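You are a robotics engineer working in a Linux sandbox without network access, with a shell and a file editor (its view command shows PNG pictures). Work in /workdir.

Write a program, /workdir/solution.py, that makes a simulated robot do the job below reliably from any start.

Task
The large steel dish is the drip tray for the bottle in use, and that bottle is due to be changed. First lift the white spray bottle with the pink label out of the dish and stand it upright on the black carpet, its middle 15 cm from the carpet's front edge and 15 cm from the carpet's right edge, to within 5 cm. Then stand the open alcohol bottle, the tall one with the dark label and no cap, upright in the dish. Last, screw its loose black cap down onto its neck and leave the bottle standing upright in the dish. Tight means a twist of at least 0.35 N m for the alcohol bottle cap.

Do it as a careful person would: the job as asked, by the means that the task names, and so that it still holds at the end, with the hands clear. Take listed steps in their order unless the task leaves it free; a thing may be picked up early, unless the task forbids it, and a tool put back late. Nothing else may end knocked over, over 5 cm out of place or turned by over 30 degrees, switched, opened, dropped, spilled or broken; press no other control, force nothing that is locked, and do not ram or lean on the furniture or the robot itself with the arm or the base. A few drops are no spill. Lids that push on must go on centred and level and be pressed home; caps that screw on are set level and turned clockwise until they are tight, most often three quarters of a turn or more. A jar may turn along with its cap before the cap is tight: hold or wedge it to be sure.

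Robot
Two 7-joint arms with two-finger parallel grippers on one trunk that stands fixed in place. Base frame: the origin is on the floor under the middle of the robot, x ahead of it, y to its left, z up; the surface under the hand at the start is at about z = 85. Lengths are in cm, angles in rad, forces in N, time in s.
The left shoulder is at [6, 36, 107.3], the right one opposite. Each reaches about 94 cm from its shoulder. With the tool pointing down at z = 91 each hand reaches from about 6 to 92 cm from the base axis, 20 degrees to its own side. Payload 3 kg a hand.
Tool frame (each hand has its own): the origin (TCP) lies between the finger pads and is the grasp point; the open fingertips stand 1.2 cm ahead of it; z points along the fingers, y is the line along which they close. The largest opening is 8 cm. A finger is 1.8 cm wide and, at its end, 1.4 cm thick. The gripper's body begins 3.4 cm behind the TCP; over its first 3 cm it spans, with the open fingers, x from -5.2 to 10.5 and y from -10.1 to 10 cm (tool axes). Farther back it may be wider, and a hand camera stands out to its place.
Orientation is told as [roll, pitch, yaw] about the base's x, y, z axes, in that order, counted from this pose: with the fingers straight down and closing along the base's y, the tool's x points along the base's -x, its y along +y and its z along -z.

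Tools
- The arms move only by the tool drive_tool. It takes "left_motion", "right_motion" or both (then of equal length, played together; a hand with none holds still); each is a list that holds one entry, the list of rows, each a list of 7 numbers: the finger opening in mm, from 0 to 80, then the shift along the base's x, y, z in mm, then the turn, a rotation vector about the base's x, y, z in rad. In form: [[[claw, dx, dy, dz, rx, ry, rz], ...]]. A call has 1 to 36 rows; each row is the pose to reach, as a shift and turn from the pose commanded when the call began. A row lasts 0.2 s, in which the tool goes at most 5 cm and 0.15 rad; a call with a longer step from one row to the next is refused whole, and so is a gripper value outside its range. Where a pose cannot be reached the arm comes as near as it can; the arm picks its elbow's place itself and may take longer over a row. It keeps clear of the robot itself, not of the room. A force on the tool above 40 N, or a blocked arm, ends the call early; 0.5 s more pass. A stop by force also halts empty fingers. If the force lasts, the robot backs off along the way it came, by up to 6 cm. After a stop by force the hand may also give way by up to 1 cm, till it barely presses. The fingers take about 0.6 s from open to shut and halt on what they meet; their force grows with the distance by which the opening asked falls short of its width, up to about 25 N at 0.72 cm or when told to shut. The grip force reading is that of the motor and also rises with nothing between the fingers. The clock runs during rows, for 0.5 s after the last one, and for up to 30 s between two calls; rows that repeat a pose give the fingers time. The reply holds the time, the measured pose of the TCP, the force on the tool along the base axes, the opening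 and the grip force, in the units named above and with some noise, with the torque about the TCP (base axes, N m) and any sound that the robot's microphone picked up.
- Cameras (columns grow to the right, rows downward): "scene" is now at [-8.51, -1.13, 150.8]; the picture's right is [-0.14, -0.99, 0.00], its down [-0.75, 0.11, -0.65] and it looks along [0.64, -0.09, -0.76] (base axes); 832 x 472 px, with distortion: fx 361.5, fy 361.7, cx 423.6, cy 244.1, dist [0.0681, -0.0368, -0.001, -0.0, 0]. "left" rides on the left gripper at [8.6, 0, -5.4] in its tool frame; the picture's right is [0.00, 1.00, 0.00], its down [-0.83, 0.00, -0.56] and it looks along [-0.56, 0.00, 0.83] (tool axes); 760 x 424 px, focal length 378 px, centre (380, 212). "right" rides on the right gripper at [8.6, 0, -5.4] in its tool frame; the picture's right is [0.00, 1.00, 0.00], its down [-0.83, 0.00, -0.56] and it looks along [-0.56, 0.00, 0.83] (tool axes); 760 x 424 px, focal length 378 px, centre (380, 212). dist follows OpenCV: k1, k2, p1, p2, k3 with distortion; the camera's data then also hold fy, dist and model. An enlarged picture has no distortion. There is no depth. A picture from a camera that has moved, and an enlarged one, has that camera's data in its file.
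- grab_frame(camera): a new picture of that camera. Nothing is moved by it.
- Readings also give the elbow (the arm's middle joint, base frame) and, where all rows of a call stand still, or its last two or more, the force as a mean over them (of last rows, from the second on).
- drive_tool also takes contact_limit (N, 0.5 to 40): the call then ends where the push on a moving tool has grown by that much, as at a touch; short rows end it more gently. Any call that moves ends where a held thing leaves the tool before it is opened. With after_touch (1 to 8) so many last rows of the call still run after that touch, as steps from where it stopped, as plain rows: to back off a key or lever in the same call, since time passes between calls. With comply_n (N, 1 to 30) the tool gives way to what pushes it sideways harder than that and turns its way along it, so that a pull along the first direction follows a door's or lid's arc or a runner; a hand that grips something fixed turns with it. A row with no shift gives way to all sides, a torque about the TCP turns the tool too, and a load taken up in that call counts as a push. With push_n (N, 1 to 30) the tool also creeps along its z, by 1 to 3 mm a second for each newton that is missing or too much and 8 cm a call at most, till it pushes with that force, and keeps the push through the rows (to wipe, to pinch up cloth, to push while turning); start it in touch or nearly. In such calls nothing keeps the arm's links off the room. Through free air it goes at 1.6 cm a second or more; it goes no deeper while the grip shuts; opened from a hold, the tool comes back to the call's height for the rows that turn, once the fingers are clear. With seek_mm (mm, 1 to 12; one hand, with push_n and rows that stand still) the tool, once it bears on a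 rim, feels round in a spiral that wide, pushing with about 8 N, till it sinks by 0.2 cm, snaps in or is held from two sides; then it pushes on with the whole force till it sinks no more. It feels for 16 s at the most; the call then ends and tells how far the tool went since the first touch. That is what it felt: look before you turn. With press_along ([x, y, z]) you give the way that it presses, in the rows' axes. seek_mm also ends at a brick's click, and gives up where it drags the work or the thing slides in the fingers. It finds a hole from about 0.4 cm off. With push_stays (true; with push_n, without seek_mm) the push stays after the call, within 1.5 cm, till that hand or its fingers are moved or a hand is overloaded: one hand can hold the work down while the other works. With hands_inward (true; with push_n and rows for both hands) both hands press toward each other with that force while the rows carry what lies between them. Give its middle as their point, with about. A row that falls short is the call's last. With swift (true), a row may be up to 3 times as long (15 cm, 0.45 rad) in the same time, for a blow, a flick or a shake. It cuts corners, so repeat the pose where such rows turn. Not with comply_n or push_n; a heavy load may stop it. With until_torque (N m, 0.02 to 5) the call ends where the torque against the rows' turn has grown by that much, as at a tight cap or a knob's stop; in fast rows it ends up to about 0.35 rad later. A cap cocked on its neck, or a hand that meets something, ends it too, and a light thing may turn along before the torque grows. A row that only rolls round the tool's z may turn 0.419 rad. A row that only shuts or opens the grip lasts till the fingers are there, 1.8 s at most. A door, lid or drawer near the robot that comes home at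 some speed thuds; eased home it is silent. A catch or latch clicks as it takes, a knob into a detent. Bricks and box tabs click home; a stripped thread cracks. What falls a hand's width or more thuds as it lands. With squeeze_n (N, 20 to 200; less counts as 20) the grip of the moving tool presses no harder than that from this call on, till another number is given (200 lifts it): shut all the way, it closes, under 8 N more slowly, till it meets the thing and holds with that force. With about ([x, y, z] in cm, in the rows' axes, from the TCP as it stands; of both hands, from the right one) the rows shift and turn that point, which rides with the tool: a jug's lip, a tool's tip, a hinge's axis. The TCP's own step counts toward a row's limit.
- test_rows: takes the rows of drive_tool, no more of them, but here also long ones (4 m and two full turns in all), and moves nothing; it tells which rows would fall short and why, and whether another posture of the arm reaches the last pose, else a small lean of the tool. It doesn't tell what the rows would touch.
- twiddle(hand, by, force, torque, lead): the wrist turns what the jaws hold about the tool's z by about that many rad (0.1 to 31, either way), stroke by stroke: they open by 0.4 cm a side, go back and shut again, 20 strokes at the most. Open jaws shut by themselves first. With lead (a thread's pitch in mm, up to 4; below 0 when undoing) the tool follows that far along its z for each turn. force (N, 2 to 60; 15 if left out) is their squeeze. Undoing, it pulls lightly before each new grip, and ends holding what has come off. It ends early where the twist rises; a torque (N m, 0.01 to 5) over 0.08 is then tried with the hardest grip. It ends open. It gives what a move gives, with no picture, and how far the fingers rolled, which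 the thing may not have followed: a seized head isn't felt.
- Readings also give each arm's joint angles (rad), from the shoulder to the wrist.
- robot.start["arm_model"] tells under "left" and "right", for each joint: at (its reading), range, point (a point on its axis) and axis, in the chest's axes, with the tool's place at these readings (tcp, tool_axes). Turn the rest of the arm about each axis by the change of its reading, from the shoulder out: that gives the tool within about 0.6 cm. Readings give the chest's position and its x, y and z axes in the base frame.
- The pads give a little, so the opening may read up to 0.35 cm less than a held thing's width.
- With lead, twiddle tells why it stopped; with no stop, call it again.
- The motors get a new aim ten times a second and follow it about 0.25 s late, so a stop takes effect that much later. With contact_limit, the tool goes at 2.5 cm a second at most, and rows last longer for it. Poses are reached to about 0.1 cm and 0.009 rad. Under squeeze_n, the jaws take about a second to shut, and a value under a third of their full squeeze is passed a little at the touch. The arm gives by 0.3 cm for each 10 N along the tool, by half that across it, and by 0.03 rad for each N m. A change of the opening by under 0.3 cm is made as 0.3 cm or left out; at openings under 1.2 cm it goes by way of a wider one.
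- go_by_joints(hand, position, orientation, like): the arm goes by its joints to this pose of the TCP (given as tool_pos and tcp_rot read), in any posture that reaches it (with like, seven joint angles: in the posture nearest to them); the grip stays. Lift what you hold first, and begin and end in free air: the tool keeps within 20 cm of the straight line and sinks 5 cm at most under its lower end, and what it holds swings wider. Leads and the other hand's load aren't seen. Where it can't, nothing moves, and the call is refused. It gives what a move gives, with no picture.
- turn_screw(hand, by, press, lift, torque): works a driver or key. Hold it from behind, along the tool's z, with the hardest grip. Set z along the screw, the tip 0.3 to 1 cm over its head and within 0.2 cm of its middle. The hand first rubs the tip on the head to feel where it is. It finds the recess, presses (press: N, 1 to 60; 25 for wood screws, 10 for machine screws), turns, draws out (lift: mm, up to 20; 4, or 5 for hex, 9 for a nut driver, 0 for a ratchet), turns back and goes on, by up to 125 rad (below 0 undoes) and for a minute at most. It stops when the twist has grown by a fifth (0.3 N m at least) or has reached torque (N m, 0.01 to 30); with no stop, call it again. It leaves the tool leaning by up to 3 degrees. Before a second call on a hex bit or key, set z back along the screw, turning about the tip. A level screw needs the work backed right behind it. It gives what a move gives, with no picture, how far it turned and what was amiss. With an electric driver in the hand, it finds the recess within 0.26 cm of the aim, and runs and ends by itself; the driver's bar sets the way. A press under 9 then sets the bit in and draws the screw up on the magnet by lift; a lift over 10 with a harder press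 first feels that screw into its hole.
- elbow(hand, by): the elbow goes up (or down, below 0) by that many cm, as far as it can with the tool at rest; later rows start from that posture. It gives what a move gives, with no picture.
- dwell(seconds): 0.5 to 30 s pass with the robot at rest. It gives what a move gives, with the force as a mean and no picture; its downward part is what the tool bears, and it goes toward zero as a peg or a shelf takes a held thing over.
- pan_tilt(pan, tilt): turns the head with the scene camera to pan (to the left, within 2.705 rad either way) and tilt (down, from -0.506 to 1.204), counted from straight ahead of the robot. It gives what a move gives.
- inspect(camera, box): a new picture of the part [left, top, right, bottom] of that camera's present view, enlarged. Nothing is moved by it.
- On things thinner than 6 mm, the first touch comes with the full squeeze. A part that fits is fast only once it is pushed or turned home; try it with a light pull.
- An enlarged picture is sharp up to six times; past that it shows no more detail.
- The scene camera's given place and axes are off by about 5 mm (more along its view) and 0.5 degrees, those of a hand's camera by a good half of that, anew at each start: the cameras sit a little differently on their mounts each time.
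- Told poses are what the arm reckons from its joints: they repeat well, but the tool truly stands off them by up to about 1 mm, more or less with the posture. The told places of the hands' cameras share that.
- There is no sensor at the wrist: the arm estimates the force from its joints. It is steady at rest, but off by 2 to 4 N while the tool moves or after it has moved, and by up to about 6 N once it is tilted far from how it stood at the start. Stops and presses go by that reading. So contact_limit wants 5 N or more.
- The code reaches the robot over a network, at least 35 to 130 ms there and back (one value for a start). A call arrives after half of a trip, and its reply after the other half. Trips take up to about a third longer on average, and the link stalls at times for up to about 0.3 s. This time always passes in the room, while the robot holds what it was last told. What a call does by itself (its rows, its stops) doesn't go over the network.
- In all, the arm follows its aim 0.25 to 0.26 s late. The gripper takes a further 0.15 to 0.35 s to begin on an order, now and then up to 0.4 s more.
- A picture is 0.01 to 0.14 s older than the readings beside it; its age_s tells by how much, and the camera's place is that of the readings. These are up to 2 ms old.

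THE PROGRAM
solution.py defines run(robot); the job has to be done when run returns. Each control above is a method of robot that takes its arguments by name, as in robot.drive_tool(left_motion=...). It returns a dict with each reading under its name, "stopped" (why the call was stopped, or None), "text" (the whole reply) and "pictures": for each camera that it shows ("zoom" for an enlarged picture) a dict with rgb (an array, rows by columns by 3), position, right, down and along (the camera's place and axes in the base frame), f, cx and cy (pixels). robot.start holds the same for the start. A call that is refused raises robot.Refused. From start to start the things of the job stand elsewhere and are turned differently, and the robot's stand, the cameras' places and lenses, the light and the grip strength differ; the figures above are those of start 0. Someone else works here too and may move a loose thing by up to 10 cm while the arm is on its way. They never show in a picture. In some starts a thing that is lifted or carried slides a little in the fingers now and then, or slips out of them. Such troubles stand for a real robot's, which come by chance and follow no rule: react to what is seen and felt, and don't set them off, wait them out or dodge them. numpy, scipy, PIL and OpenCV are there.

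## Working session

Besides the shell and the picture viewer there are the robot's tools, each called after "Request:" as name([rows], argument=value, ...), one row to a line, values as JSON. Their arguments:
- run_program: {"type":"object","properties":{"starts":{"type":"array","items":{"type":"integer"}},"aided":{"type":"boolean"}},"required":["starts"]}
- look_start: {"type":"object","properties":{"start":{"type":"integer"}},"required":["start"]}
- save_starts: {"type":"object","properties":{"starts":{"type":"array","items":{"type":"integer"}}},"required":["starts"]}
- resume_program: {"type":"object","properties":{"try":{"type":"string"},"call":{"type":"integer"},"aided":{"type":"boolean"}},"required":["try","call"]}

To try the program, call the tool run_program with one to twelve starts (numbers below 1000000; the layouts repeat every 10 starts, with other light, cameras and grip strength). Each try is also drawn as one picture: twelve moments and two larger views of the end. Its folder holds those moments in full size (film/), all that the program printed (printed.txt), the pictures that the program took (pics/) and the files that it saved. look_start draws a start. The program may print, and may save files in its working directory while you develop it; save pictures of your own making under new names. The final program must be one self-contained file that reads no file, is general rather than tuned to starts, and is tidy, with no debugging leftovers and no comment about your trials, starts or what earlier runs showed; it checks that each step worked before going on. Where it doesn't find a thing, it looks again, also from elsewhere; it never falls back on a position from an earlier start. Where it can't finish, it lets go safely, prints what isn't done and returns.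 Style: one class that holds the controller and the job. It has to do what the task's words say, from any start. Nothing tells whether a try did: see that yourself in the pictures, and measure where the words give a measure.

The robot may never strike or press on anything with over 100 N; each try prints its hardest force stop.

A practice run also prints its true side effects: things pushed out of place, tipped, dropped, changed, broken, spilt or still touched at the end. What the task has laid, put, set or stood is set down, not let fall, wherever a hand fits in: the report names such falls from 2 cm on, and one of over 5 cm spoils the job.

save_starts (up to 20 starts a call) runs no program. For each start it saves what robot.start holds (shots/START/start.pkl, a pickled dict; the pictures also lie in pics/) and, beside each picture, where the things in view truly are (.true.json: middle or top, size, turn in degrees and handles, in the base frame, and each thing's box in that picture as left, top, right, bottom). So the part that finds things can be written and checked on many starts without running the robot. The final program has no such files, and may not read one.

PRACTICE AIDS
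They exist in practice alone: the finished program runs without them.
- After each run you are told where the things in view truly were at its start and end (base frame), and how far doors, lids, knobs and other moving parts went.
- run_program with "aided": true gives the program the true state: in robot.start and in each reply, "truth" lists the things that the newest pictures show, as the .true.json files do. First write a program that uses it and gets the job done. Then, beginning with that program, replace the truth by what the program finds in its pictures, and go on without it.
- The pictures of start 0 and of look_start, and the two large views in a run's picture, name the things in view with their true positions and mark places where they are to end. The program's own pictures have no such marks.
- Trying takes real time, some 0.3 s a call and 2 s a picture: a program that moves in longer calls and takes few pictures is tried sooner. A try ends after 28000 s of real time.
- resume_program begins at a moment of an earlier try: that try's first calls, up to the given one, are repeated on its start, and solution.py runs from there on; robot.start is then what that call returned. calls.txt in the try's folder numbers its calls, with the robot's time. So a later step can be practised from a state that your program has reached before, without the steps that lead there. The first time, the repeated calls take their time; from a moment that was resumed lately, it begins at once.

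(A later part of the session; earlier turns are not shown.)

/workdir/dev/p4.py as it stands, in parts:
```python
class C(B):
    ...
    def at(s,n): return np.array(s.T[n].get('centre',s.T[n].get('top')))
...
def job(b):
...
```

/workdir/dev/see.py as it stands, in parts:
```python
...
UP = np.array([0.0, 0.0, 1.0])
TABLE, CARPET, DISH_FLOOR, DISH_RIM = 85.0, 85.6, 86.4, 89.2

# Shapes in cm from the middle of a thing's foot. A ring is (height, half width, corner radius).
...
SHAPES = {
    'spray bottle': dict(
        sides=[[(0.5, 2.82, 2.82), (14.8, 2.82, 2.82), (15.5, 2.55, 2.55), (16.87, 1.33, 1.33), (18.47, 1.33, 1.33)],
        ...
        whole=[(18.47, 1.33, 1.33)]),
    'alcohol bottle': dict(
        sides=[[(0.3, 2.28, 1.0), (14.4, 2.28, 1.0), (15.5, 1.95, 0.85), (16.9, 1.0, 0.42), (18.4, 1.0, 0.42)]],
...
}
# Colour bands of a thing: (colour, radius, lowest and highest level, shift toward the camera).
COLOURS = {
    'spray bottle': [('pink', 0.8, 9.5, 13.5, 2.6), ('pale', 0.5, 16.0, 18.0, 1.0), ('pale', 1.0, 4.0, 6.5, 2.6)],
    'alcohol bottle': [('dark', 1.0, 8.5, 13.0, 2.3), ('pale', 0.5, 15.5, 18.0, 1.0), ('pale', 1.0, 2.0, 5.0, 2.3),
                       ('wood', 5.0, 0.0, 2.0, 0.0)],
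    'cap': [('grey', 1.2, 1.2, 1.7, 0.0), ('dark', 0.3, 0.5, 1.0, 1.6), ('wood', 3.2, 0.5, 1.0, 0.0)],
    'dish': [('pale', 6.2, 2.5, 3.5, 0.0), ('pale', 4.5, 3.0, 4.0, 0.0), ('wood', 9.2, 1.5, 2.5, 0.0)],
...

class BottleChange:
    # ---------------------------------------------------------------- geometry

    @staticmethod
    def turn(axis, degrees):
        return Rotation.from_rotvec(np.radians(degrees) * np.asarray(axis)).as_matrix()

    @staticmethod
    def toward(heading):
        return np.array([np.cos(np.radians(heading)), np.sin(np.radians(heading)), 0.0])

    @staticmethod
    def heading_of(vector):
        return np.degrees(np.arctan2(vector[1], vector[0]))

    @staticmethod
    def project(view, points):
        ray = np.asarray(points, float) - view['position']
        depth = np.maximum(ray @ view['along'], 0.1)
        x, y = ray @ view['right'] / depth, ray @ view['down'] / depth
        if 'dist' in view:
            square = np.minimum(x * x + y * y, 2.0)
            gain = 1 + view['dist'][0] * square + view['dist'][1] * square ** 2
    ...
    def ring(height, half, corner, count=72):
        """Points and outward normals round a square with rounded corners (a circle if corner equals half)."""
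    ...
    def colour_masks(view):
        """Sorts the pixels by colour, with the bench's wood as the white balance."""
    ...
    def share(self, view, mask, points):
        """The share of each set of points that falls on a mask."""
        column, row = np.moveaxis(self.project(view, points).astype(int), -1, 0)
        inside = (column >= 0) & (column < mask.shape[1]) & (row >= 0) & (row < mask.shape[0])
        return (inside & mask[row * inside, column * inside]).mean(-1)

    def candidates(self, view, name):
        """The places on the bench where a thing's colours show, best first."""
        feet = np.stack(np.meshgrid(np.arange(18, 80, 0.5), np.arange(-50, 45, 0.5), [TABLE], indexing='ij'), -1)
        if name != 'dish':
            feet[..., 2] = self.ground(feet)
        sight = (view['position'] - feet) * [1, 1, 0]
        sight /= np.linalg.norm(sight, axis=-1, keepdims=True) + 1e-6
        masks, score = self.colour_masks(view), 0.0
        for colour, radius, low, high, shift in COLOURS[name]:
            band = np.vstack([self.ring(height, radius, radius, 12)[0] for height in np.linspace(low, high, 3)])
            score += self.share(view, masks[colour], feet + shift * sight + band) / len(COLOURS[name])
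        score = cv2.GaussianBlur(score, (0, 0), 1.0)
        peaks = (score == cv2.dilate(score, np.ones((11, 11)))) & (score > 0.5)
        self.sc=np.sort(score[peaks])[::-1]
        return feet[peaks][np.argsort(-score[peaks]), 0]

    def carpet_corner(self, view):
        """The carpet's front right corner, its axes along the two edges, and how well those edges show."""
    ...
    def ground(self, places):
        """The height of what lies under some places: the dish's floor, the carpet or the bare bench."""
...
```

```bash
cd /workdir/dev; python - <<'E'
s=open('see.py').read()
head=s[:s.index('class BottleChange:')]
body=s[s.index('    # ---------------------------------------------------------------- geometry'):]
body=body.replace("        self.sc=np.sort(score[peaks])[::-1]\n","")
body=body.replace("masks, score = self.colour_masks(view), 0.0\n        for colour, radius","masks, score = self.colour_masks(view), 1.0\n        for colour, radius")
body=body.replace("score += self.share(view, masks[colour], feet + shift * sight + band) / len(COLOURS[name])","score *= 0.1 + self.share(view, masks[colour], feet + shift * sight + band)")
body=body.replace("& (score > 0.5)","& (score > 0.1)")
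head=head.replace("('grey', 1.2, 1.2, 1.7, 0.0), ('dark', 0.3, 0.5, 1.0, 1.6), ('wood', 3.2, 0.5, 1.0, 0.0)","('grey', 1.2, 0.6, 1.6, 0.0), ('wood', 2.8, 0.5, 1.0, 0.0), ('wood', 4.0, 0.5, 1.0, 0.0)")
head=head.replace("'spray bottle'","SPRAY").replace("'alcohol bottle'","ALCOHOL")
head=head.replace("TABLE, CARPET, DISH_FLOOR, DISH_RIM = 85.0, 85.6, 86.4, 89.2\n","""SPRAY, ALCOHOL = 'spray bottle', 'alcohol bottle'

# Heights in the base frame, cm.
TABLE, CARPET, DISH_FLOOR, DISH_RIM = 85.0, 85.6, 86.4, 89.2
ABOVE_ALL = 115.0
# The right hand takes bottles from the side: heights above the foot, and distances from which it looks first.
CARRY_GRIP, HOLD_GRIP, HIGHEST_GRIP = 10.4, 9.0, 13.0
FAR, NEAR = 11.0, 6.0
# The left hand takes the cap from above: TCP over the cap's foot, and over a top that it looks at.
CAP_GRIP, CAP_HEIGHT, NECK_HEIGHT, LOOK_DOWN = 1.45, 1.7, 18.4, 8.2
CAP_TORQUE = 0.6
# Places (x, y, z) and headings of the left hand: where it waits, and from where it helps to search.
LEFT_REST = ((48, 30, 125), 180)
LEFT_LOOKOUTS = [((40, 32, 125), 90), ((32, 28, 122), 140)]
# The level right hand seen from above, as circles: (ahead of the TCP, to the side, radius).
HAND_PLAN = np.array([(0, 0, 3), (-1, 4.5, 1.8), (-1, -4.5, 1.8), (-6, 7.5, 3), (-6, 3, 3), (-6, -3, 3), (-6, -7.5, 3),
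                      (-13, 0, 6), (-20, 0, 6.5), (-27, 0, 7.5)])
""")
head=head.replace("# Colour bands","""# How far a shape's match must stand out to count as seen.
SEEN = {SPRAY: 0.38, ALCOHOL: 0.43, 'neck': 0.45, 'cap': 0.55, 'dish': 0.3, 'fingers': 0.5, 'carpet': 0.7}
# Colour bands""")
doc='''"""Changes the bottle in the drip tray: spray bottle onto the carpet, alcohol bottle into the dish, cap screwed on.

Things are found by their colours and then measured by laying their outlines on the edges in a picture. The right
hand carries the bottles low and in short, watched steps, and holds the alcohol bottle while the left screws its cap.
"""
'''
init='''class BottleChange:
    """Controller and job. Lengths are in cm; headings are in degrees, counted from the base's x axis."""

    def __init__(self, robot):
        self.robot = robot
        self.state = dict(robot.start)
        self.opening = dict(left=80.0, right=80.0)
        self.holding = dict(left=None, right=None)
        self.camera_error = dict(left=np.zeros(3), right=np.zeros(3), scene=np.zeros(3))
        self.scene_aligned = False
        self.overview = None
        self.place, self.axes = {}, {}
        self.in_hand = {}

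'''
ctl='''
    # ---------------------------------------------------------------- moving

    def call(self, control, **arguments):
        reply = getattr(self.robot, control)(**arguments)
        self.state.update(reply)
        return reply

    def aim(self, heading, pitch):
        """Tool axes. At pitch 0 the fingers point down, the camera toward the heading; at 90 they point that way."""
        return self.turn(UP, heading - 180) @ self.turn([0, 1, 0], pitch) @ np.diag([-1.0, 1.0, -1.0])

    def pose(self, hand):
        turned = Rotation.from_euler('xyz', self.state[hand + '_tcp_rot']).as_matrix()
        return np.array(self.state[hand + '_tool_pos']), turned @ self.aim(180, 0)

    def gap(self, hand):
        return self.state[hand + '_finger_gap']

    def drive(self, hand, shares, shift=(0, 0, 0), twist=(0, 0, 0), **limits):
        """Plays one row for each share of a shift and twist; tells why the call stopped early, if it did."""
        step = np.r_[10 * np.asarray(shift, float), twist]
        rows = [[self.opening[hand]] + (share * step).tolist() for share in shares]
        return self.call('drive_tool', **{hand + '_motion': [rows]}, **limits)['stopped']

    def move(self, hand, place, axes=None, **limits):
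        """Eases the tool to a pose and tells whether it got there."""
        start, start_axes = self.pose(hand)
        axes = start_axes if axes is None else axes
        twist = Rotation.from_matrix(axes @ start_axes.T).as_rotvec()
        count = int(np.clip(np.ceil(max(np.linalg.norm(place - start) / 2, np.linalg.norm(twist) / 0.08)), 2, 36))
        time = np.arange(1, count + 1) / count
        self.drive(hand, time * time * (3 - 2 * time), place - start, twist, **limits)
        end, end_axes = self.pose(hand)
        return np.linalg.norm(end - place) < 0.5 and Rotation.from_matrix(axes @ end_axes.T).magnitude() < 0.04

    def creep(self, hand, place, axes=None):
        """Moves slowly among the things and stops at a touch; tells whether the tool got there."""
        return self.move(hand, place, axes, contact_limit=9)

    def touch_down(self, hand, depth, step):
        """Lowers the tool in fine steps and tells whether it met something."""
        count = min(36, int(np.ceil(depth / step)))
        return bool(self.drive(hand, np.arange(1, count + 1), -step * UP, contact_limit=6))

    def jaws(self, hand, opening):
        self.opening[hand] = float(opening)
        self.drive(hand, np.zeros(4))

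    def fly(self, hand, place, axes):
        """Rises above everything on the bench, then goes to a pose up there."""
        start = self.pose(hand)[0]
        if start[2] < ABOVE_ALL - 3:
            self.move(hand, np.r_[start[:2], ABOVE_ALL])
        return self.move(hand, place, axes) or self.move(hand, place, axes)

    def rest_left(self):
        self.fly('left', LEFT_REST[0], self.aim(LEFT_REST[1], 0))

    def rest_right(self):
        self.fly('right', (50, -38, ABOVE_ALL + 3), self.aim(125, 90))

    # ---------------------------------------------------------------- looking

    def look(self, camera, around=None, width=220):
        """A picture with its camera's place put right; with "around", an enlarged part of the scene."""
        if around is None:
            view = dict(self.call('grab_frame', camera=camera)['pictures'][camera])
        else:
            half = np.array([0.5, 0.285]) * width
            middle = np.clip(self.project(self.overview, around), half, self.overview['rgb'].shape[1::-1] - half)
            box = np.r_[middle - half, middle + half].tolist()
            view = dict(self.call('inspect', camera=camera, box=box)['pictures']['zoom'])
        error = self.camera_error[camera]
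        view['position'] = view['position'] - (error if camera == 'scene' else self.pose(camera)[1] @ error)
        if camera == 'scene' and around is None:
            self.overview = view
        return view

    def align_hand_camera(self, hand):
        """Learns how the camera sits on its mount from where it sees the open fingers."""
        for _ in range(4):
            tcp, tool = self.pose(hand)
            seen, _, score = self.fit(self.look(hand), 'fingers', tcp, tool, 1.1, lines=tool.T)
            if score > SEEN['fingers']:
                self.camera_error[hand] += tool.T @ (seen - tcp)
                return
            self.move(hand, tcp, self.turn(UP, -15) @ tool)
        raise RuntimeError(f'the {hand} camera does not show its fingers')

    def align_scene_camera(self, name):
        """Learns the scene camera's error from a bottle that stands between the shut fingers."""
        known = self.place[name]
        if not self.scene_aligned and self.track(name):
            error = self.place[name] - known
            self.camera_error['scene'] += error
            self.place = {thing: place - error for thing, place in self.place.items()}
            self.scene_aligned = True

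    def track(self, name, camera='scene', guess=None, reach=2.5):
        """Measures a standing thing near where it is thought to be; tells whether it is there."""
        guess = np.r_[(self.place[name] if guess is None else guess)[:2], TABLE]
        if name != 'dish':
            guess[2] = self.ground(guess)
        middle = guess + UP * (10 if name in (SPRAY, ALCOHOL) else 2)
        view = self.look(camera, middle if camera == 'scene' else None, 140 if name == 'cap' else 220)
        turns = np.arange(0, 90, 7.5) if name == ALCOHOL else (0,)
        place, axes, score = self.fit(view, name, guess, np.eye(3), reach, turns=turns)
        if score < SEEN[name] or np.abs(place - guess).max() > reach:
            return False
        self.place[name], self.axes[name] = place, axes
        return True

    def viewpoints(self):
        """Goes through ever more ways of looking at the bench and names the camera to use for each."""
        yield 'scene'
        if not self.holding['right']:
            self.rest_right()
        if not self.holding['left']:
            self.rest_left()
        yield 'scene'
        if not self.holding['left']:
            for place, heading in LEFT_LOOKOUTS:
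                self.fly('left', place, self.aim(heading, 0))
                yield 'left'
            self.rest_left()
        yield 'scene'

    def find(self, name):
        """Makes sure where a thing stands: at its last place, or else anywhere on the bench."""
        if name in self.place and self.track(name):
            return
        for camera in self.viewpoints():
            view = self.look(camera)
            if name == 'carpet':
                corner, axes, score = self.carpet_corner(view)
                found = score > SEEN[name]
                if found:
                    self.place[name], self.axes[name] = corner, axes
            else:
                found = any(self.track(name, camera, guess, 3.0) for guess in self.candidates(view, name)[:4])
            if found:
                if camera == 'left':
                    self.rest_left()
                return
        raise RuntimeError(f'the {name} is not to be seen standing on the bench')

    def stays(self, *names):
        """Looks at things again and tells whether they all still stand where they were."""
        before = [self.place[name] for name in names]
        for name in names:
            self.find(name)
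        return all(np.linalg.norm(self.place[name] - place) < 1.8 for name, place in zip(names, before))

    # ---------------------------------------------------------------- the bottles

    def goal(self, name):
        if name == SPRAY:
            return self.place['carpet'] + self.axes['carpet'] @ [15, 15, 0]
        return np.r_[self.place['dish'][:2], DISH_FLOOR]

    def off_goal(self, name):
        return np.linalg.norm((self.place[name] - self.goal(name))[:2])

    def skew(self, name, heading):
        """How far a bottle's flat faces are turned from a heading."""
        return (self.heading_of(self.axes[name][:, 0]) - heading + 45) % 90 - 45 if name == ALCOHOL else 0.0

    def crowding(self, name, poses):
        """A cost for the level hand coming close to the other bottle at some poses (x, y, heading)."""
        poses = np.asarray(poses)
        other = self.place[ALCOHOL if name == SPRAY else SPRAY]
        turned = np.exp(1j * np.radians(poses[:, 2:])) * (HAND_PLAN[:, 0] + 1j * HAND_PLAN[:, 1])
        centres = poses[:, :1] + 1j * poses[:, 1:2] + turned
        room = (np.abs(centres - complex(*other[:2])) - HAND_PLAN[:, 2] - 3).min(1)
        return 20 * np.mean(np.maximum(3.5 - room, 0) ** 2)

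    def best_heading(self, name, place, wanted, square=True, failed=()):
        """The heading in which the level hand best comes to a place and leaves it."""
        def cost(heading):
            poses = [np.r_[(place - back * self.toward(heading))[:2], heading] for back in np.linspace(0, FAR, 5)]
            return (((heading - wanted) / 12) ** 2 + square * abs(self.skew(name, heading))
                    + self.crowding(name, poses) + 100 * any(abs(heading - other) < 10 for other in failed))
        return min(range(92, 139), key=cost)

    def route(self, name):
        """Short steps (x, y, heading) that take the held bottle to its goal and keep off the other bottle."""
        goal, heading = self.goal(name), self.heading_of(self.pose('right')[1][:, 2])
        wanted = 92 if name == SPRAY else np.clip(120 - self.skew(name, heading), 102, 135)
        start = np.r_[self.place[name][:2], heading]
        end = np.r_[goal[:2], self.best_heading(name, goal, wanted, square=False)]
        low, high = np.minimum(start, end), np.maximum(start, end)
        bends = [(start + end) / 2] + [np.array(bend) for bend in itertools.product(
            np.arange(low[0] - 6, high[0] + 7, 3), np.arange(low[1] - 9, high[1] + 1, 3), np.linspace(low[2], high[2], 3))]

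        def cost(bend):
            length = np.linalg.norm((bend - start)[:2]) + np.linalg.norm((end - bend)[:2])
            return length + self.crowding(name, np.r_[np.linspace(start, bend, 12), np.linspace(bend, end, 12)])

        bend = min(bends, key=cost)
        steps = []
        for a, b in ((start, bend), (bend, end)):
            steps += list(np.linspace(a, b, int(np.linalg.norm((b - a) * [1, 1, 0.2]) / 4.2) + 2)[1:])
        return steps

    def grasp(self, name, height):
        """Takes a bottle from the side, looking at it again at each stage of the way."""
        failed = []
        for _ in range(8):
            heading = self.best_heading(name, self.place[name], 120, failed=failed)
            ahead, tool = self.toward(heading), self.aim(heading, 90)
            outside = self.place[name] + height * UP - FAR * ahead
            if np.linalg.norm(self.pose('right')[0] - outside) > 5:
                if not self.fly('right', np.r_[outside[:2], ABOVE_ALL], tool):
                    failed.append(heading)
                    continue
                if not self.stays(SPRAY, ALCOHOL):
                    continue
            arrived = self.creep('right', outside + UP, tool)
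            for back in (NEAR, 0.1):
                arrived = arrived and self.track(name, 'right')
                arrived = arrived and self.creep('right', self.place[name] + height * UP - back * ahead, tool)
            if arrived:
                self.jaws('right', 0)
                if 4.1 < self.gap('right') < 6.0:
                    self.holding['right'] = name
                    tcp, tool = self.pose('right')
                    self.place[name] -= tool[:, 1] * (tool[:, 1] @ (self.place[name] - tcp))
                    self.note_hold('right')
                    self.align_scene_camera(name)
                    return
                self.jaws('right', 80)
            self.creep('right', np.r_[outside[:2], self.pose('right')[0][2]])
            if self.stays(name):
                failed.append(heading)
        raise RuntimeError(f'the {name} could not be grasped')

    def note_hold(self, hand):
        """Remembers how the held thing sits in the tool's frame."""
        (tcp, tool), name = self.pose(hand), self.holding[hand]
        self.in_hand[hand] = tool.T @ (self.place[name] - tcp), tool.T @ self.axes[name]

    def follow_hold(self, hand):
        """Moves the held thing's place along with the tool."""
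        (tcp, tool), (offset, axes), name = self.pose(hand), self.in_hand[hand], self.holding[hand]
        self.place[name], self.axes[name] = tcp + tool @ offset, tool @ axes

    def watch_bottle(self, name):
        """Measures how the bottle sits in the fingers, as it may have slid; tells whether they still have it."""
        self.follow_hold('right')
        if self.gap('right') < 1.2:
            return False
        tcp, tool = self.pose('right')
        foot = self.place[name] - 2.5 * UP
        view = self.look('scene', foot + 11 * UP)
        place, axes, score = self.fit(view, name, foot, self.axes[name], (4.0, 1.6), np.array([UP, tool[:, 2]]),
                                      np.arange(-21, 22, 3), tool[:, 1], tcp[2] - foot[2])
        if name == ALCOHOL:
            place, axes, score = self.fit(view, name, place, axes, 0.5, np.array([UP, tool[:, 2]]),
                                          np.arange(-30, 31, 6), axes[:, 2])
        if score > SEEN[name] - 0.05:
            self.place[name], self.axes[name] = place, axes
            self.note_hold('right')
        return True

    def lean(self, name):
        return np.degrees(np.arccos(min(self.axes[name][2, 2], 1.0)))

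    def sits_badly(self, name):
        return self.pose('right')[0][2] - self.place[name][2] > HIGHEST_GRIP or self.lean(name) > 6

    def from_dish(self, place):
        return np.linalg.norm(place[:2] - self.place['dish'][:2])

    def free_to_stand(self, place):
        """Whether a bottle would stand flat there, clear of the dish's rim and the carpet's edge."""
        levels = self.ground(place + self.ring(0, 3.2, 3.2, 12)[0])
        return self.from_dish(place) < 2 or (self.from_dish(place) > 11.5 and np.ptp(levels) == 0)

    def place_held(self, name, foot, tool):
        """Brings the held bottle's foot to a place, with the tool turned as given."""
        return self.creep('right', foot - tool @ self.in_hand['right'][0], tool)

    def carry(self, name):
        """Carries the held bottle to its goal, or only to a free spot if it needs a new grip."""
        steps = self.route(name)
        for _ in range(3 * len(steps) + 10):
            if not self.watch_bottle(name):
                return
            foot, tool = self.place[name], self.pose('right')[1]
            if self.sits_badly(name) and self.free_to_stand(foot):
                break
            if not steps:
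                if name == ALCOHOL:
                    self.find('dish')
                if self.off_goal(name) < 0.8:
                    break
                steps = self.route(name)
            by_dish = min(self.from_dish(foot), self.from_dish(steps[0])) < 11.5
            height = 1.5 + (DISH_RIM if by_dish else CARPET)
            if foot[2] < height - 0.6:
                self.place_held(name, np.r_[foot[:2], height], tool)
            elif self.place_held(name, np.r_[steps[0][:2], height], self.aim(steps[0][2], 90)):
                steps.pop(0)
        self.set_down(name)

    def set_down(self, name):
        """Lowers the held bottle until it stands."""
        foot, tool = self.place[name], self.pose('right')[1]
        if self.lean(name) > 4:
            about = np.cross(self.axes[name][:, 2], UP)
            upright = self.turn(about / np.linalg.norm(about), min(self.lean(name), 12))
            self.place_held(name, np.r_[foot[:2], max(foot[2], self.ground(foot) + 1.5)], upright @ tool)
            self.follow_hold('right')
        for _ in range(4):
            touched = self.touch_down('right', max(self.place[name][2] - self.ground(foot), 0) + 1.5, 0.2)
            if not self.watch_bottle(name) or (touched and self.place[name][2] < self.ground(foot) + 1.2):
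                return
        raise RuntimeError(f'the {name} does not come down on a flat spot')

    def let_go(self):
        """Opens the right hand and draws it back from the bottle."""
        self.jaws('right', 80)
        self.holding['right'] = None
        tcp, tool = self.pose('right')
        heading = self.heading_of(tool[:, 2])
        self.creep('right', tcp - FAR * self.toward(heading) + UP, self.aim(heading, 90))

    def stand(self, name, tolerance):
        """Brings a bottle to its goal and sees it standing there."""
        self.find(name)
        for _ in range(8):
            self.find('dish')
            if self.off_goal(name) < tolerance:
                return
            self.grasp(name, CARRY_GRIP)
            self.find('dish')
            self.carry(name)
            self.let_go()
            if not self.track(name, 'right'):
                self.find(name)
        raise RuntimeError(f'the {name} does not stay at its place')

    # ---------------------------------------------------------------- the cap

    def see_neck(self):
        """Where the left camera sees the top of the held bottle's neck, or None."""
        guess = self.place[ALCOHOL] + NECK_HEIGHT * UP
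        place, _, score = self.fit(self.look('left'), 'neck', guess, self.axes[ALCOHOL], 0.9, turns=np.arange(-8, 9, 4))
        return place if score > SEEN['neck'] else None

    def measure_neck(self):
        """Sees the neck from three sides, which gives both its middle and what error the left camera has left."""
        above = self.place[ALCOHOL] + (NECK_HEIGHT + LOOK_DOWN) * UP
        self.fly('left', above, self.aim(180, 0))
        terms, sights = [], []
        for heading in (180, 90, 0, 45, 135):
            self.move('left', above, self.aim(heading, 0))
            neck = self.see_neck() if len(sights) < 3 else None
            if neck is not None:
                terms.append(np.c_[np.eye(2), self.pose('left')[1][:2, :2]])
                sights.append(neck[:2])
        if len(sights) < 2:
            raise RuntimeError('the neck of the alcohol bottle is not to be seen')
        solved = np.linalg.lstsq(np.vstack(terms), np.hstack(sights), rcond=None)[0]
        self.place[ALCOHOL] = np.r_[solved[:2], DISH_FLOOR]
        self.camera_error['left'] += np.r_[solved[2:], 0]

    def take_cap(self):
        """Picks the cap up from above, looking at it again on the way down."""
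        tool = self.aim(180, 0)
        for _ in range(6):
            self.find('cap')
            self.fly('left', np.r_[self.place['cap'][:2], ABOVE_ALL], tool)
            if not self.track('cap', 'left'):
                continue
            self.opening['left'] = 55.0
            arrived = True
            for height in (CAP_HEIGHT + LOOK_DOWN, CAP_GRIP + 3):
                arrived = arrived and self.creep('left', self.place['cap'] + height * UP, tool)
                before = self.place['cap']
                arrived = arrived and self.track('cap', 'left')
            if arrived and np.linalg.norm(self.place['cap'] - before) < 0.25:
                self.place['cap'] = before
            if arrived and self.creep('left', self.place['cap'] + CAP_GRIP * UP, tool):
                self.jaws('left', 0)
                if abs(self.gap('left') - 3.25) < 0.3:
                    self.holding['left'] = 'cap'
                    tcp, tool = self.pose('left')
                    self.place['cap'] -= tool[:, 1] * (tool[:, 1] @ (self.place['cap'] - tcp))
                    self.note_hold('left')
                    self.cap_home = self.place['cap']
                    return
            self.drop_cap()
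        raise RuntimeError('the cap could not be picked up')

    def drop_cap(self):
        """Opens the left hand and rises from the cap."""
        self.jaws('left', 55)
        self.holding['left'] = None
        self.opening['left'] = 80.0
        self.move('left', np.r_[self.pose('left')[0][:2], ABOVE_ALL])

    def watch_cap(self):
        """Measures how the cap sits in the fingers; tells whether it is still fit to be put on."""
        self.follow_hold('left')
        if abs(self.gap('left') - 3.25) > 0.3:
            return False
        tool = self.pose('left')[1]
        place, axes, score = self.fit(self.look('left'), 'cap', self.place['cap'], self.axes['cap'], (1.0, 0.2, 1.0),
                                      tool.T, np.arange(-12, 13, 4), tool[:, 1], CAP_GRIP)
        self.cap_fit = tool.T @ (place - self.place['cap']), np.degrees(np.arccos(min(axes[2, 2], 1))), score
        return True

    def put_cap_back(self):
        """Returns a cap that sits badly in the fingers to the bench, for a new grip."""
        if self.gap('left') > 1:
            self.fly('left', np.r_[self.cap_home[:2], ABOVE_ALL - 2], self.aim(180, 0))
            self.move('left', self.cap_home + (CAP_GRIP + 2.5) * UP)
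            self.touch_down('left', 2.6, 0.15)
        self.drop_cap()

    def bring_cap(self):
        """Lifts the cap and brings it over the neck; tells whether it came along well."""
        above = self.place[ALCOHOL] + (NECK_HEIGHT + LOOK_DOWN) * UP
        start = self.pose('left')[0]
        for place in (start + 4 * UP, np.r_[start[:2], above[2]], above):
            self.move('left', place, self.aim(180, 0))
            if not self.watch_cap():
                return False
        return True

    def seat_cap(self):
        """Lowers the cap over the neck; where it lands on the rim, it tries again close by."""
        neck, tool = self.place[ALCOHOL] + NECK_HEIGHT * UP, self.aim(180, 0)
        offsets = [np.zeros(3)] + [radius * self.toward(angle) for radius, step in ((0.15, 60), (0.3, 30))
                                   for angle in range(0, 360, step)]
        for offset in offsets:
            hover = neck + offset + 0.5 * UP - tool @ self.in_hand['left'][0]
            self.creep('left', hover, tool)
            if np.linalg.norm(self.pose('left')[0] - hover) > 0.04:
                self.creep('left', hover, tool)
            self.touch_down('left', 2.2, 0.1)
            self.follow_hold('left')
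            if self.gap('left') < 2.9:
                return False
            if self.place['cap'][2] < neck[2] - 0.7:
                return True
            self.move('left', self.pose('left')[0] + 0.6 * UP)
        return False

    def tighten_cap(self):
        """Turns the seated cap clockwise and tells whether it ran down its thread to a firm stop."""
        self.jaws('left', 42)
        self.holding['left'] = None
        turned = 0.0
        for by, torque in ((6.0, CAP_TORQUE), (2.0, CAP_TORQUE - 0.1)):
            reply = self.call('twiddle', hand='left', by=by, force=20, torque=torque, lead=3.5)
            self.opening['left'] = 10 * self.gap('left')
            turned += abs(reply['fingers rolled'])
            if 'twist' in (reply['stopped'] or ''):
                return turned > 2.5
        return False

    def cap_bottle(self):
        """Holds the alcohol bottle in the dish with the right hand and screws the cap on with the left."""
        self.grasp(ALCOHOL, HOLD_GRIP)
        self.measure_neck()
        for _ in range(5):
            self.take_cap()
            if self.bring_cap() and self.seat_cap():
                break
            self.put_cap_back()
        else:
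            raise RuntimeError('the cap could not be set on the neck')
        if not self.tighten_cap():
            raise RuntimeError('the cap does not run down tight')

    # ---------------------------------------------------------------- the job

    def prepare(self):
        self.call('pan_tilt', pan=-0.1, tilt=0.85)
        self.rest_left()
        self.fly('right', (48, -35, 125), self.aim(150, 0))
        self.align_hand_camera('left')
        self.align_hand_camera('right')
        for name in ('carpet', 'dish', SPRAY, ALCOHOL):
            self.find(name)

    def clear_hands(self):
        """Sets down whatever is held and takes both hands away."""
        if self.holding['left']:
            self.put_cap_back()
        elif self.pose('left')[0][2] < ABOVE_ALL - 3:
            self.drop_cap()
        self.rest_left()
        name = self.holding['right']
        if name:
            self.follow_hold('right')
            if self.place[name][2] > self.ground(self.place[name]) + 0.3:
                self.touch_down('right', 7, 0.2)
            self.let_go()
        self.rest_right()

    def work(self):
        to_do = ['standing the spray bottle on the carpet', 'standing the alcohol bottle in the dish',
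                 'screwing its cap tight']
        try:
            self.prepare()
            self.stand(SPRAY, 2.5)
            to_do.pop(0)
            self.stand(ALCOHOL, 1.6)
            to_do.pop(0)
            self.cap_bottle()
            to_do.pop(0)
        except (RuntimeError, self.robot.Refused) as trouble:
            print(f'Stopped: {trouble}.')
        self.clear_hands()
        print('Not done: ' + '; '.join(to_do) + '.' if to_do else 'Done.')


def run(robot):
    BottleChange(robot).work()
'''
open('main.py','w').write(doc+head+init+body+ctl)
E
cat > mon.py <<'E'


# ======== practice monitor
import sys, traceback, time as _time
np.set_printoptions(precision=2, suppress=True, linewidth=220)
TRUE = {SPRAY: 'glue activator bottle', ALCOHOL: 'alcohol bottle', 'cap': 'alcohol bottle cap', 'dish': 'parts dish'}
class Watched(BottleChange):
    def __init__(s, robot):
        super().__init__(robot); s.f = open('diag.txt', 'w'); s.n = 0; s.T = {}; s.last = {}; s.depth = 0; s.events = []
    def log(s, *a): print(s.n, ' ' * s.depth, *a, file=s.f, flush=True)
    def event(s, *a): s.log('!!', *a); s.events.append(' '.join(str(x) for x in (s.n,) + a))
    def foot(s, name):
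        t = s.T.get(TRUE[name])
        if t is None: return None
        c = np.array(t.get('centre', t.get('top')), float)
        return c - UP * {SPRAY: 9.25, ALCOHOL: 9.2, 'cap': 0.85, 'dish': 1.4}[name]
    def call(s, control, **k):
        r = super().call(control, **k); s.n += 1
        if control not in ('grab_frame', 'inspect'):
            h = 'left' if 'left_motion' in k or k.get('hand') == 'left' else 'right'
            s.log('.', control, h, 't', r.get('t'), s.pose(h)[0], 'gap', s.gap(h), 'F', r.get(h + '_ft_force'), 'q', np.array(s.state[h + '_joint angles']).round(1))
        for l in r['text'].split('\n'):
            if not l.startswith(('t:', 'left_', 'right_', 'chest', 'head', 'taken', 'left joints', 'right joints')) and 'times; it' not in l:
                s.log('   >', l[:200])
                if not any(w in l for w in ('changed by as much', 'fingers rolled', 'strokes', 'rose to the torque')): s.events.append(f'{s.n} {l[:110]}')
        for t in r.get('truth') or []:
            s.T[t['name']] = t
            for name in TRUE:
                if TRUE[name] != t['name']: continue
                c = s.foot(name); h = next((h for h in s.holding if s.holding[h] == name), None)
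                if h: p, R = s.pose(h); c = R.T @ (c - p)
                v = (h, c, t.get('tilt') or 0); o = s.last.get(name)
                if o and o[0] == h and (np.linalg.norm(o[1] - c) > 0.35 or abs(o[2] - v[2]) > 2):
                    s.event('CHANGE', name, h, (c - o[1]).round(1), 'tilt', v[2], 'z', s.foot(name)[2].round(1)); s.last[name] = v
                elif not o or o[0] != h: s.last[name] = v
        return r
    def fit(s, view, name, *a, **k):
        t0 = _time.process_time(); out = super().fit(view, name, *a, **k); true = None
        if name in TRUE: true = s.foot(name)
        if name == 'neck' and s.foot(ALCOHOL) is not None: true = s.foot(ALCOHOL) + NECK_HEIGHT * UP
        s.log('fit', name, out[0], 'yaw', round(s.heading_of(out[1][:, 0])), 'lean', round(np.degrees(np.arccos(min(1, abs(out[1][2, 2])))), 1), 'score', round(out[2], 2),
              *(() if true is None else ('err', out[0] - true)), 'cpu', round(_time.process_time() - t0, 1))
        return out
def _wrap(name):
    def f(s, *a, **k):
        s.log('[', name, *[x for x in a if isinstance(x, (str, float))]); s.depth += 1
        try: out = getattr(BottleChange, name)(s, *a, **k)
        finally: s.depth -= 1
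        s.log(']', name, out if name != 'route' else np.array(out).round(0).tolist(), *((s.camera_error,) if name.startswith(('align', 'measure')) else ()), *((getattr(s, 'cap_fit', ''),) if name == 'watch_cap' else ()))
        if name in ('grasp', 'take_cap', 'put_cap_back'): s.events.append(f'{s.n} {name} {a[:1]}')
        return out
    setattr(Watched, name, f)
for _n in ('find', 'grasp', 'carry', 'route', 'set_down', 'stand', 'measure_neck', 'take_cap', 'watch_cap', 'put_cap_back', 'seat_cap', 'tighten_cap', 'clear_hands', 'align_hand_camera', 'align_scene_camera'): _wrap(_n)
def run(robot):
    w = Watched(robot)
    try: w.work()
    except Exception: s = traceback.format_exc(); w.log(s); print(s[-600:])
    open('events.txt', 'w').write('\n'.join(w.events) + f'\n{w.n} calls t={w.state["t"]}\n')
E
cat main.py mon.py > ../solution.py; cd ..; python -c "import solution"
```

```text
(no output)
```

Request:
run_program(starts=[0], aided=true)

```text
start 0: the program ran to its end; ended at 256 s after 129 calls; force stops 0; side effects: none; picture: runs/009_start0/film.png
truly, at the start (base frame, cm): glue activator bottle middle [35.2, -20.0, 95.6], turned -90.0 degrees; black bench carpet top [64.0, 5.0, 85.6], turned -90.0 degrees; alcohol bottle middle [33.6, 2.9, 94.2], turned 76.0 degrees; parts dish top [35.2, -20.0, 86.4], turned -90.0 degrees; activator spray button middle [35.2, -20.0, 105.9], slid to -0.0 (shut 0.0, open 0.4); alcohol bottle cap middle [35.0, 15.0, 85.8], turned -90.0 degrees
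truly, at the end (base frame, cm): glue activator bottle middle [62.6, -1.4, 94.8], turned -118.0 degrees; black bench carpet top [64.0, 5.0, 85.6], turned -90.0 degrees; alcohol bottle middle [34.5, -20.4, 95.6], turned 124.0 degrees; parts dish top [35.2, -20.0, 86.4], turned -90.0 degrees; alcohol bottle cap middle [34.5, -20.4, 104.3], turned 8.0 degrees; steel parts dish middle [35.2, -20.0, 87.1], turned -90.0 degrees; activator spray button middle [62.6, -1.4, 105.1], slid to -0.0 (shut 0.0, open 0.4); cored solder wire middle [77.6, -34.9, 85.1], turned -87.0 degrees; soldering iron middle [83.5, -37.8, 88.9], turned -90.0 degrees
truly, parts that move: activator spray button slides from 0 (shut) to 4 (open) mm: -0 at the start, -0 to -0 on the way, -0 at the end; multimeter dial turns from 0 (shut) to 180 (open) degrees: 0 at the start, 0 to 0 on the way, 0 at the end
Done.
```

```bash
cd /workdir/runs/009_start0; cat events.txt; cut -c1-190 diag.txt | grep -v -E "^\S+ +\. " | head -150
```

```text
24 grasp ('spray bottle',)
62 grasp ('alcohol bottle',)
93 grasp ('alcohol bottle',)
112 take_cap ()
126 CHANGE alcohol bottle right [ 0.  -0.6  0. ] tilt 0 z 86.4
126 CHANGE cap None [-0.5 -0.3  0. ] tilt 0 z 103.4
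129 calls t=255.9
3  [ align_hand_camera left
4   fit fingers [ 48.26  29.66 124.24] yaw 180 lean 0.2 score 0.7 cpu 0.7
4  ] align_hand_camera None {'left': array([-0.22, -0.33,  0.76]), 'right': array([0., 0., 0.]), 'scene': array([0., 0., 0.])}
4  [ align_hand_camera right
5   fit fingers [ 47.91 -34.89 125.52] yaw 150 lean 0.4 score 0.76 cpu 0.3
5  ] align_hand_camera None {'left': array([-0.22, -0.33,  0.76]), 'right': array([ 0.17,  0.08, -0.51]), 'scene': array([0., 0., 0.])}
5  [ find carpet
6  ] find None
6  [ find dish
8   fit dish [ 35.62 -19.98  85.  ] yaw 0 lean 0.0 score 0.6 err [0.42 0.02 0.  ] cpu 0.1
8  ] find None
8  [ find spray bottle
10   fit spray bottle [ 35.78 -19.85  86.4 ] yaw 0 lean 0.0 score 0.64 err [0.58 0.15 0.05] cpu 0.1
10  ] find None
10  [ find alcohol bottle
12   fit alcohol bottle [34.22  3.12 85.  ] yaw 74 lean 0.0 score 0.7 err [0.62 0.22 0.  ] cpu 0.4
12  ] find None
12  [ stand spray bottle 2.5
12   [ find spray bottle
13    fit spray bottle [ 35.81 -19.86  86.4 ] yaw 0 lean 0.0 score 0.64 err [0.61 0.14 0.05] cpu 0.1
13   ] find None
13   [ find dish
14    fit dish [ 35.63 -19.98  85.  ] yaw 0 lean 0.0 score 0.57 err [0.43 0.02 0.  ] cpu 0.1
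14   ] find None
14   [ grasp spray bottle 10.4
15    [ find spray bottle
16     fit spray bottle [ 35.77 -19.85  86.4 ] yaw 0 lean 0.0 score 0.65 err [0.57 0.15 0.05] cpu 0.1
16    ] find None
16    [ find alcohol bottle
17     fit alcohol bottle [34.21  3.13 85.  ] yaw 74 lean 0.0 score 0.72 err [0.61 0.23 0.  ] cpu 0.3
17    ] find None
19    fit spray bottle [ 35.28 -20.06  86.4 ] yaw 0 lean 0.0 score 0.63 err [ 0.08 -0.06  0.05] cpu 0.1
21    fit spray bottle [ 35.29 -20.11  86.4 ] yaw 0 lean 0.0 score 0.6 err [ 0.09 -0.11  0.05] cpu 0.1
23    [ align_scene_camera spray bottle
24     fit spray bottle [ 35.87 -19.81  86.4 ] yaw 0 lean 0.0 score 0.6 err [0.57 0.09 0.05] cpu 0.1
24    ] align_scene_camera None {'left': array([-0.22, -0.33,  0.76]), 'right': array([ 0.17,  0.08, -0.51]), 'scene': array([0.56, 0.28, 0.  ])}
24   ] grasp None
24   [ find dish
25    fit dish [ 35.15 -20.08  85.  ] yaw 0 lean 0.0 score 0.47 err [-0.05 -0.08  0.  ] cpu 0.1
25   ] find None
25   [ carry spray bottle
25    [ route spray bottle
25    ] route [[39.0, -18.0, 117.0], [42.0, -15.0, 113.0], [45.0, -13.0, 110.0], [49.0, -11.0, 106.0], [52.0, -8.0, 103.0], [56.0, -6.0, 99.0], [59.0, -4.0, 96.0], [62.0, -1.0, 92.0]]
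26    fit spray bottle [ 35.28 -20.05  86.39] yaw 0 lean 0.4 score 0.62 err [-0.02 -0.15  0.04] cpu 0.4
28    fit spray bottle [ 35.26 -19.98  90.67] yaw 0 lean 0.6 score 0.62 err [-0.04 -0.08  0.02] cpu 0.4
30    fit spray bottle [ 38.69 -17.78  90.69] yaw -4 lean 0.6 score 0.63 err [-0.01  0.02  0.04] cpu 0.4
32    fit spray bottle [ 42.04 -15.39  90.74] yaw -7 lean 0.4 score 0.63 err [0.04 0.01 0.09] cpu 0.4
34    fit spray bottle [ 45.56 -13.16  90.83] yaw -10 lean 0.3 score 0.62 err [-0.04 -0.06  0.18] cpu 0.4
36    fit spray bottle [ 48.83 -10.77  87.05] yaw -14 lean 0.3 score 0.63 err [ 0.03 -0.07  0.1 ] cpu 0.3
38    fit spray bottle [52.26 -8.5  87.21] yaw -17 lean 0.3 score 0.58 err [-0.04 -0.1   0.16] cpu 0.4
40    fit spray bottle [55.71 -6.13 87.07] yaw -21 lean 0.2 score 0.6 err [ 0.01 -0.03  0.22] cpu 0.3
42    fit spray bottle [59.01 -3.89 87.12] yaw -24 lean 0.3 score 0.6 err [ 0.01 -0.09  0.17] cpu 0.3
44    fit spray bottle [62.38 -1.42 87.04] yaw -28 lean 0.3 score 0.62 err [-0.02 -0.02  0.19] cpu 0.3
44    [ set_down spray bottle
45        > stopped in row 9 (right hand): the force on the tool changed by as much as was asked; the commanded pose now lies on the row's line, as far along as the tool got
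46     fit spray bottle [62.48 -1.42 85.86] yaw -28 lean 0.3 score 0.61 err [-0.02 -0.02  0.21] cpu 0.3
46    ] set_down None
46   ] carry None
49   fit spray bottle [62.66 -1.44 85.6 ] yaw 0 lean 0.0 score 0.61 err [ 0.06 -0.04  0.05] cpu 0.1
49   [ find dish
50    fit dish [ 35.11 -19.97  85.  ] yaw 0 lean 0.0 score 0.63 err [-0.09  0.03  0.  ] cpu 0.1
50   ] find None
50  ] stand None
50  [ stand alcohol bottle 1.6
50   [ find alcohol bottle
51    fit alcohol bottle [33.67  2.83 85.  ] yaw 74 lean 0.0 score 0.7 err [ 0.07 -0.07  0.  ] cpu 0.3
51   ] find None
51   [ find dish
52    fit dish [ 35.11 -19.98  85.  ] yaw 0 lean 0.0 score 0.63 err [-0.09  0.02  0.  ] cpu 0.1
52   ] find None
52   [ grasp alcohol bottle 10.4
54    [ find spray bottle
55     fit spray bottle [62.86 -1.47 85.6 ] yaw 0 lean 0.0 score 0.65 err [ 0.26 -0.07  0.05] cpu 0.1
55    ] find None
55    [ find alcohol bottle
56     fit alcohol bottle [33.65  2.83 85.  ] yaw 74 lean 0.0 score 0.69 err [ 0.05 -0.07  0.  ] cpu 0.3
56    ] find None
58    fit alcohol bottle [33.65  2.98 85.  ] yaw 75 lean 0.0 score 0.64 err [0.05 0.08 0.  ] cpu 0.5
60    fit alcohol bottle [33.59  2.94 85.  ] yaw 74 lean 0.0 score 0.72 err [-0.01  0.04  0.  ] cpu 0.3
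62    [ align_scene_camera alcohol bottle
62    ] align_scene_camera None {'left': array([-0.22, -0.33,  0.76]), 'right': array([ 0.17,  0.08, -0.51]), 'scene': array([0.56, 0.28, 0.  ])}
62   ] grasp None
62   [ find dish
63    fit dish [ 35.11 -20.15  85.  ] yaw 0 lean 0.0 score 0.3 err [-0.09 -0.15  0.  ] cpu 0.2
63   ] find None
63   [ carry alcohol bottle
63    [ route alcohol bottle
63    ] route [[34.0, -1.0, 99.0], [34.0, -5.0, 106.0], [34.0, -9.0, 113.0], [35.0, -12.0, 121.0], [35.0, -16.0, 128.0], [35.0, -20.0, 135.0]]
64    fit alcohol bottle [33.6   2.77 85.02] yaw 74 lean 0.2 score 0.53 err [ 0.   -0.13  0.02] cpu 0.5
64    fit alcohol bottle [33.6   2.78 85.02] yaw 76 lean 0.2 score 0.46 err [ 0.   -0.12  0.02] cpu 0.1
66    fit alcohol bottle [33.55  2.78 87.06] yaw 76 lean 0.2 score 0.56 err [ 0.05 -0.12  0.06] cpu 0.6
66    fit alcohol bottle [33.55  2.78 87.07] yaw 75 lean 0.2 score 0.51 err [ 0.05 -0.12  0.07] cpu 0.1
68    fit alcohol bottle [33.9  -0.97 87.12] yaw 82 lean 0.2 score 0.53 err [-0.   -0.17  0.02] cpu 0.5
68    fit alcohol bottle [33.88 -0.84 87.12] yaw 88 lean 0.2 score 0.54 err [-0.02 -0.04  0.02] cpu 0.1
70    fit alcohol bottle [34.06 -4.81 87.08] yaw 96 lean 0.2 score 0.56 err [ 0.06 -0.11 -0.02] cpu 0.5
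70    fit alcohol bottle [34.05 -4.79 87.1 ] yaw 92 lean 0.2 score 0.58 err [ 0.05 -0.09 -0.  ] cpu 0.1
72    fit alcohol bottle [34.43 -8.69 87.09] yaw 99 lean 0.0 score 0.66 err [ 0.03 -0.09 -0.01] cpu 0.5
72    fit alcohol bottle [34.44 -8.72 87.07] yaw 102 lean 0.0 score 0.65 err [ 0.04 -0.12 -0.03] cpu 0.1
74    fit alcohol bottle [34.46 -8.73 90.63] yaw 102 lean 0.0 score 0.64 err [ 0.06 -0.13 -0.07] cpu 0.5
74    fit alcohol bottle [34.46 -8.73 90.64] yaw 102 lean 0.0 score 0.61 err [ 0.06 -0.13 -0.06] cpu 0.1
76    fit alcohol bottle [ 34.67 -12.51  90.69] yaw 109 lean 0.1 score 0.64 err [ 0.17 -0.11 -0.11] cpu 0.5
76    fit alcohol bottle [ 34.67 -12.51  90.69] yaw 109 lean 0.1 score 0.57 err [ 0.17 -0.11 -0.11] cpu 0.1
78    fit alcohol bottle [ 34.78 -16.21  90.66] yaw 116 lean 0.8 score 0.6 err [ 0.08 -0.01 -0.14] cpu 0.5
78    fit alcohol bottle [ 34.79 -16.22  90.62] yaw 113 lean 0.8 score 0.55 err [ 0.09 -0.02 -0.18] cpu 0.1
80    fit alcohol bottle [ 35.32 -20.28  90.56] yaw 121 lean 0.6 score 0.6 err [ 0.22 -0.18 -0.24] cpu 0.5
80    fit alcohol bottle [ 35.32 -20.28  90.56] yaw 121 lean 0.6 score 0.49 err [ 0.22 -0.18 -0.24] cpu 0.1
80    [ find dish
81     fit dish [ 35.1  -20.19  85.  ] yaw 0 lean 0.0 score 0.48 err [-0.1  -0.19  0.  ] cpu 0.1
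81    ] find None
81    [ set_down alcohol bottle
82        > stopped in row 25 (right hand): the force on the tool changed by as much as was asked; the commanded pose now lies on the row's line, as far along as the tool got
83     fit alcohol bottle [ 35.55 -20.59  86.03] yaw 121 lean 0.7 score 0.6 err [ 0.55 -0.49 -0.37] cpu 0.5
83     fit alcohol bottle [ 35.55 -20.59  86.03] yaw 121 lean 0.7 score 0.44 err [ 0.55 -0.49 -0.37] cpu 0.1
83    ] set_down None
83   ] carry None
86   fit alcohol bottle [ 35.   -20.03  86.4 ] yaw 30 lean 0.0 score 0.6 err [-0.    0.07  0.  ] cpu 0.4
86   [ find dish
87    fit dish [ 35.13 -20.02  85.  ] yaw 0 lean 0.0 score 0.57 err [-0.07 -0.02  0.  ] cpu 0.2
87   ] find None
87  ] stand None
87  [ grasp alcohol bottle 9.0
89   fit alcohol bottle [ 35.03 -20.05  86.4 ] yaw 32 lean 0.0 score 0.76 err [0.03 0.05 0.  ] cpu 0.5
91   fit alcohol bottle [ 35.04 -20.12  86.4 ] yaw 32 lean 0.0 score 0.72 err [ 0.04 -0.02  0.  ] cpu 0.5
93   [ align_scene_camera alcohol bottle
93   ] align_scene_camera None {'left': array([-0.22, -0.33,  0.76]), 'right': array([ 0.17,  0.08, -0.51]), 'scene': array([0.56, 0.28, 0.  ])}
93  ] grasp None
93  [ measure_neck
96   fit neck [ 34.99 -20.07 104.8 ] yaw 33 lean 0.0 score 0.61 err [-0.01  0.03  0.  ] cpu 0.2
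98   fit neck [ 35.15 -20.06 104.8 ] yaw 31 lean 0.0 score 0.68 err [0.15 0.04 0.  ] cpu 0.1
100   fit neck [ 35.18 -20.17 104.8 ] yaw 30 lean 0.0 score 0.67 err [ 0.18 -0.07  0.  ] cpu 0.2
102  ] measure_neck None {'left': array([-0.13, -0.27,  0.76]), 'right': array([ 0.17,  0.08, -0.51]), 'scene': array([0.56, 0.28, 0.  ])}
102  [ take_cap
102   [ find cap
104    fit cap [35.13 14.98 85.  ] yaw 0 lean 0.0 score 0.86 err [ 0.13 -0.02  0.05] cpu 0.1
104   ] find None
106   fit cap [35.12 14.96 85.  ] yaw 0 lean 0.0 score 0.85 err [ 0.12 -0.04  0.05] cpu 0.1
108   fit cap [35.07 14.98 85.  ] yaw 0 lean 0.0 score 0.87 err [ 0.07 -0.02  0.05] cpu 0.1
110   fit cap [35.01 15.   85.  ] yaw 0 lean 0.0 score 0.79 err [0.01 0.   0.05] cpu 0.2
112  ] take_cap None
113  [ watch_cap
114   fit cap [35.11 14.96 88.96] yaw 0 lean 1.2 score 0.76 err [ 0.21 -0.04 -0.09] cpu 0.3
114  ] watch_cap True (array([-0.12, -0.03,  0.1 ]), np.float64(1.2470156629313702), np.float64(0.7585395878408931))
115  [ watch_cap
116   fit cap [ 35.17  14.95 111.34] yaw 0 lean 1.6 score 0.53 err [ 0.17  0.05 -0.11] cpu 0.4
116  ] watch_cap True (array([-0.02, -0.02,  0.1 ]), np.float64(1.6233468870764918), np.float64(0.5315899531340568))
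117  [ watch_cap
118   fit cap [ 35.21 -20.2  111.37] yaw -1 lean 1.9 score 0.7 err [ 0.21 -0.   -0.18] cpu 0.4
118  ] watch_cap True (array([-0.11, -0.04,  0.1 ]), np.float64(1.8645696820573014), np.float64(0.7048096522597717))
118  [ seat_cap
120      > stopped in row 21 (left hand): the force on the tool changed by as much as was asked; the commanded pose now lies on the row's line, as far along as the tool got
```

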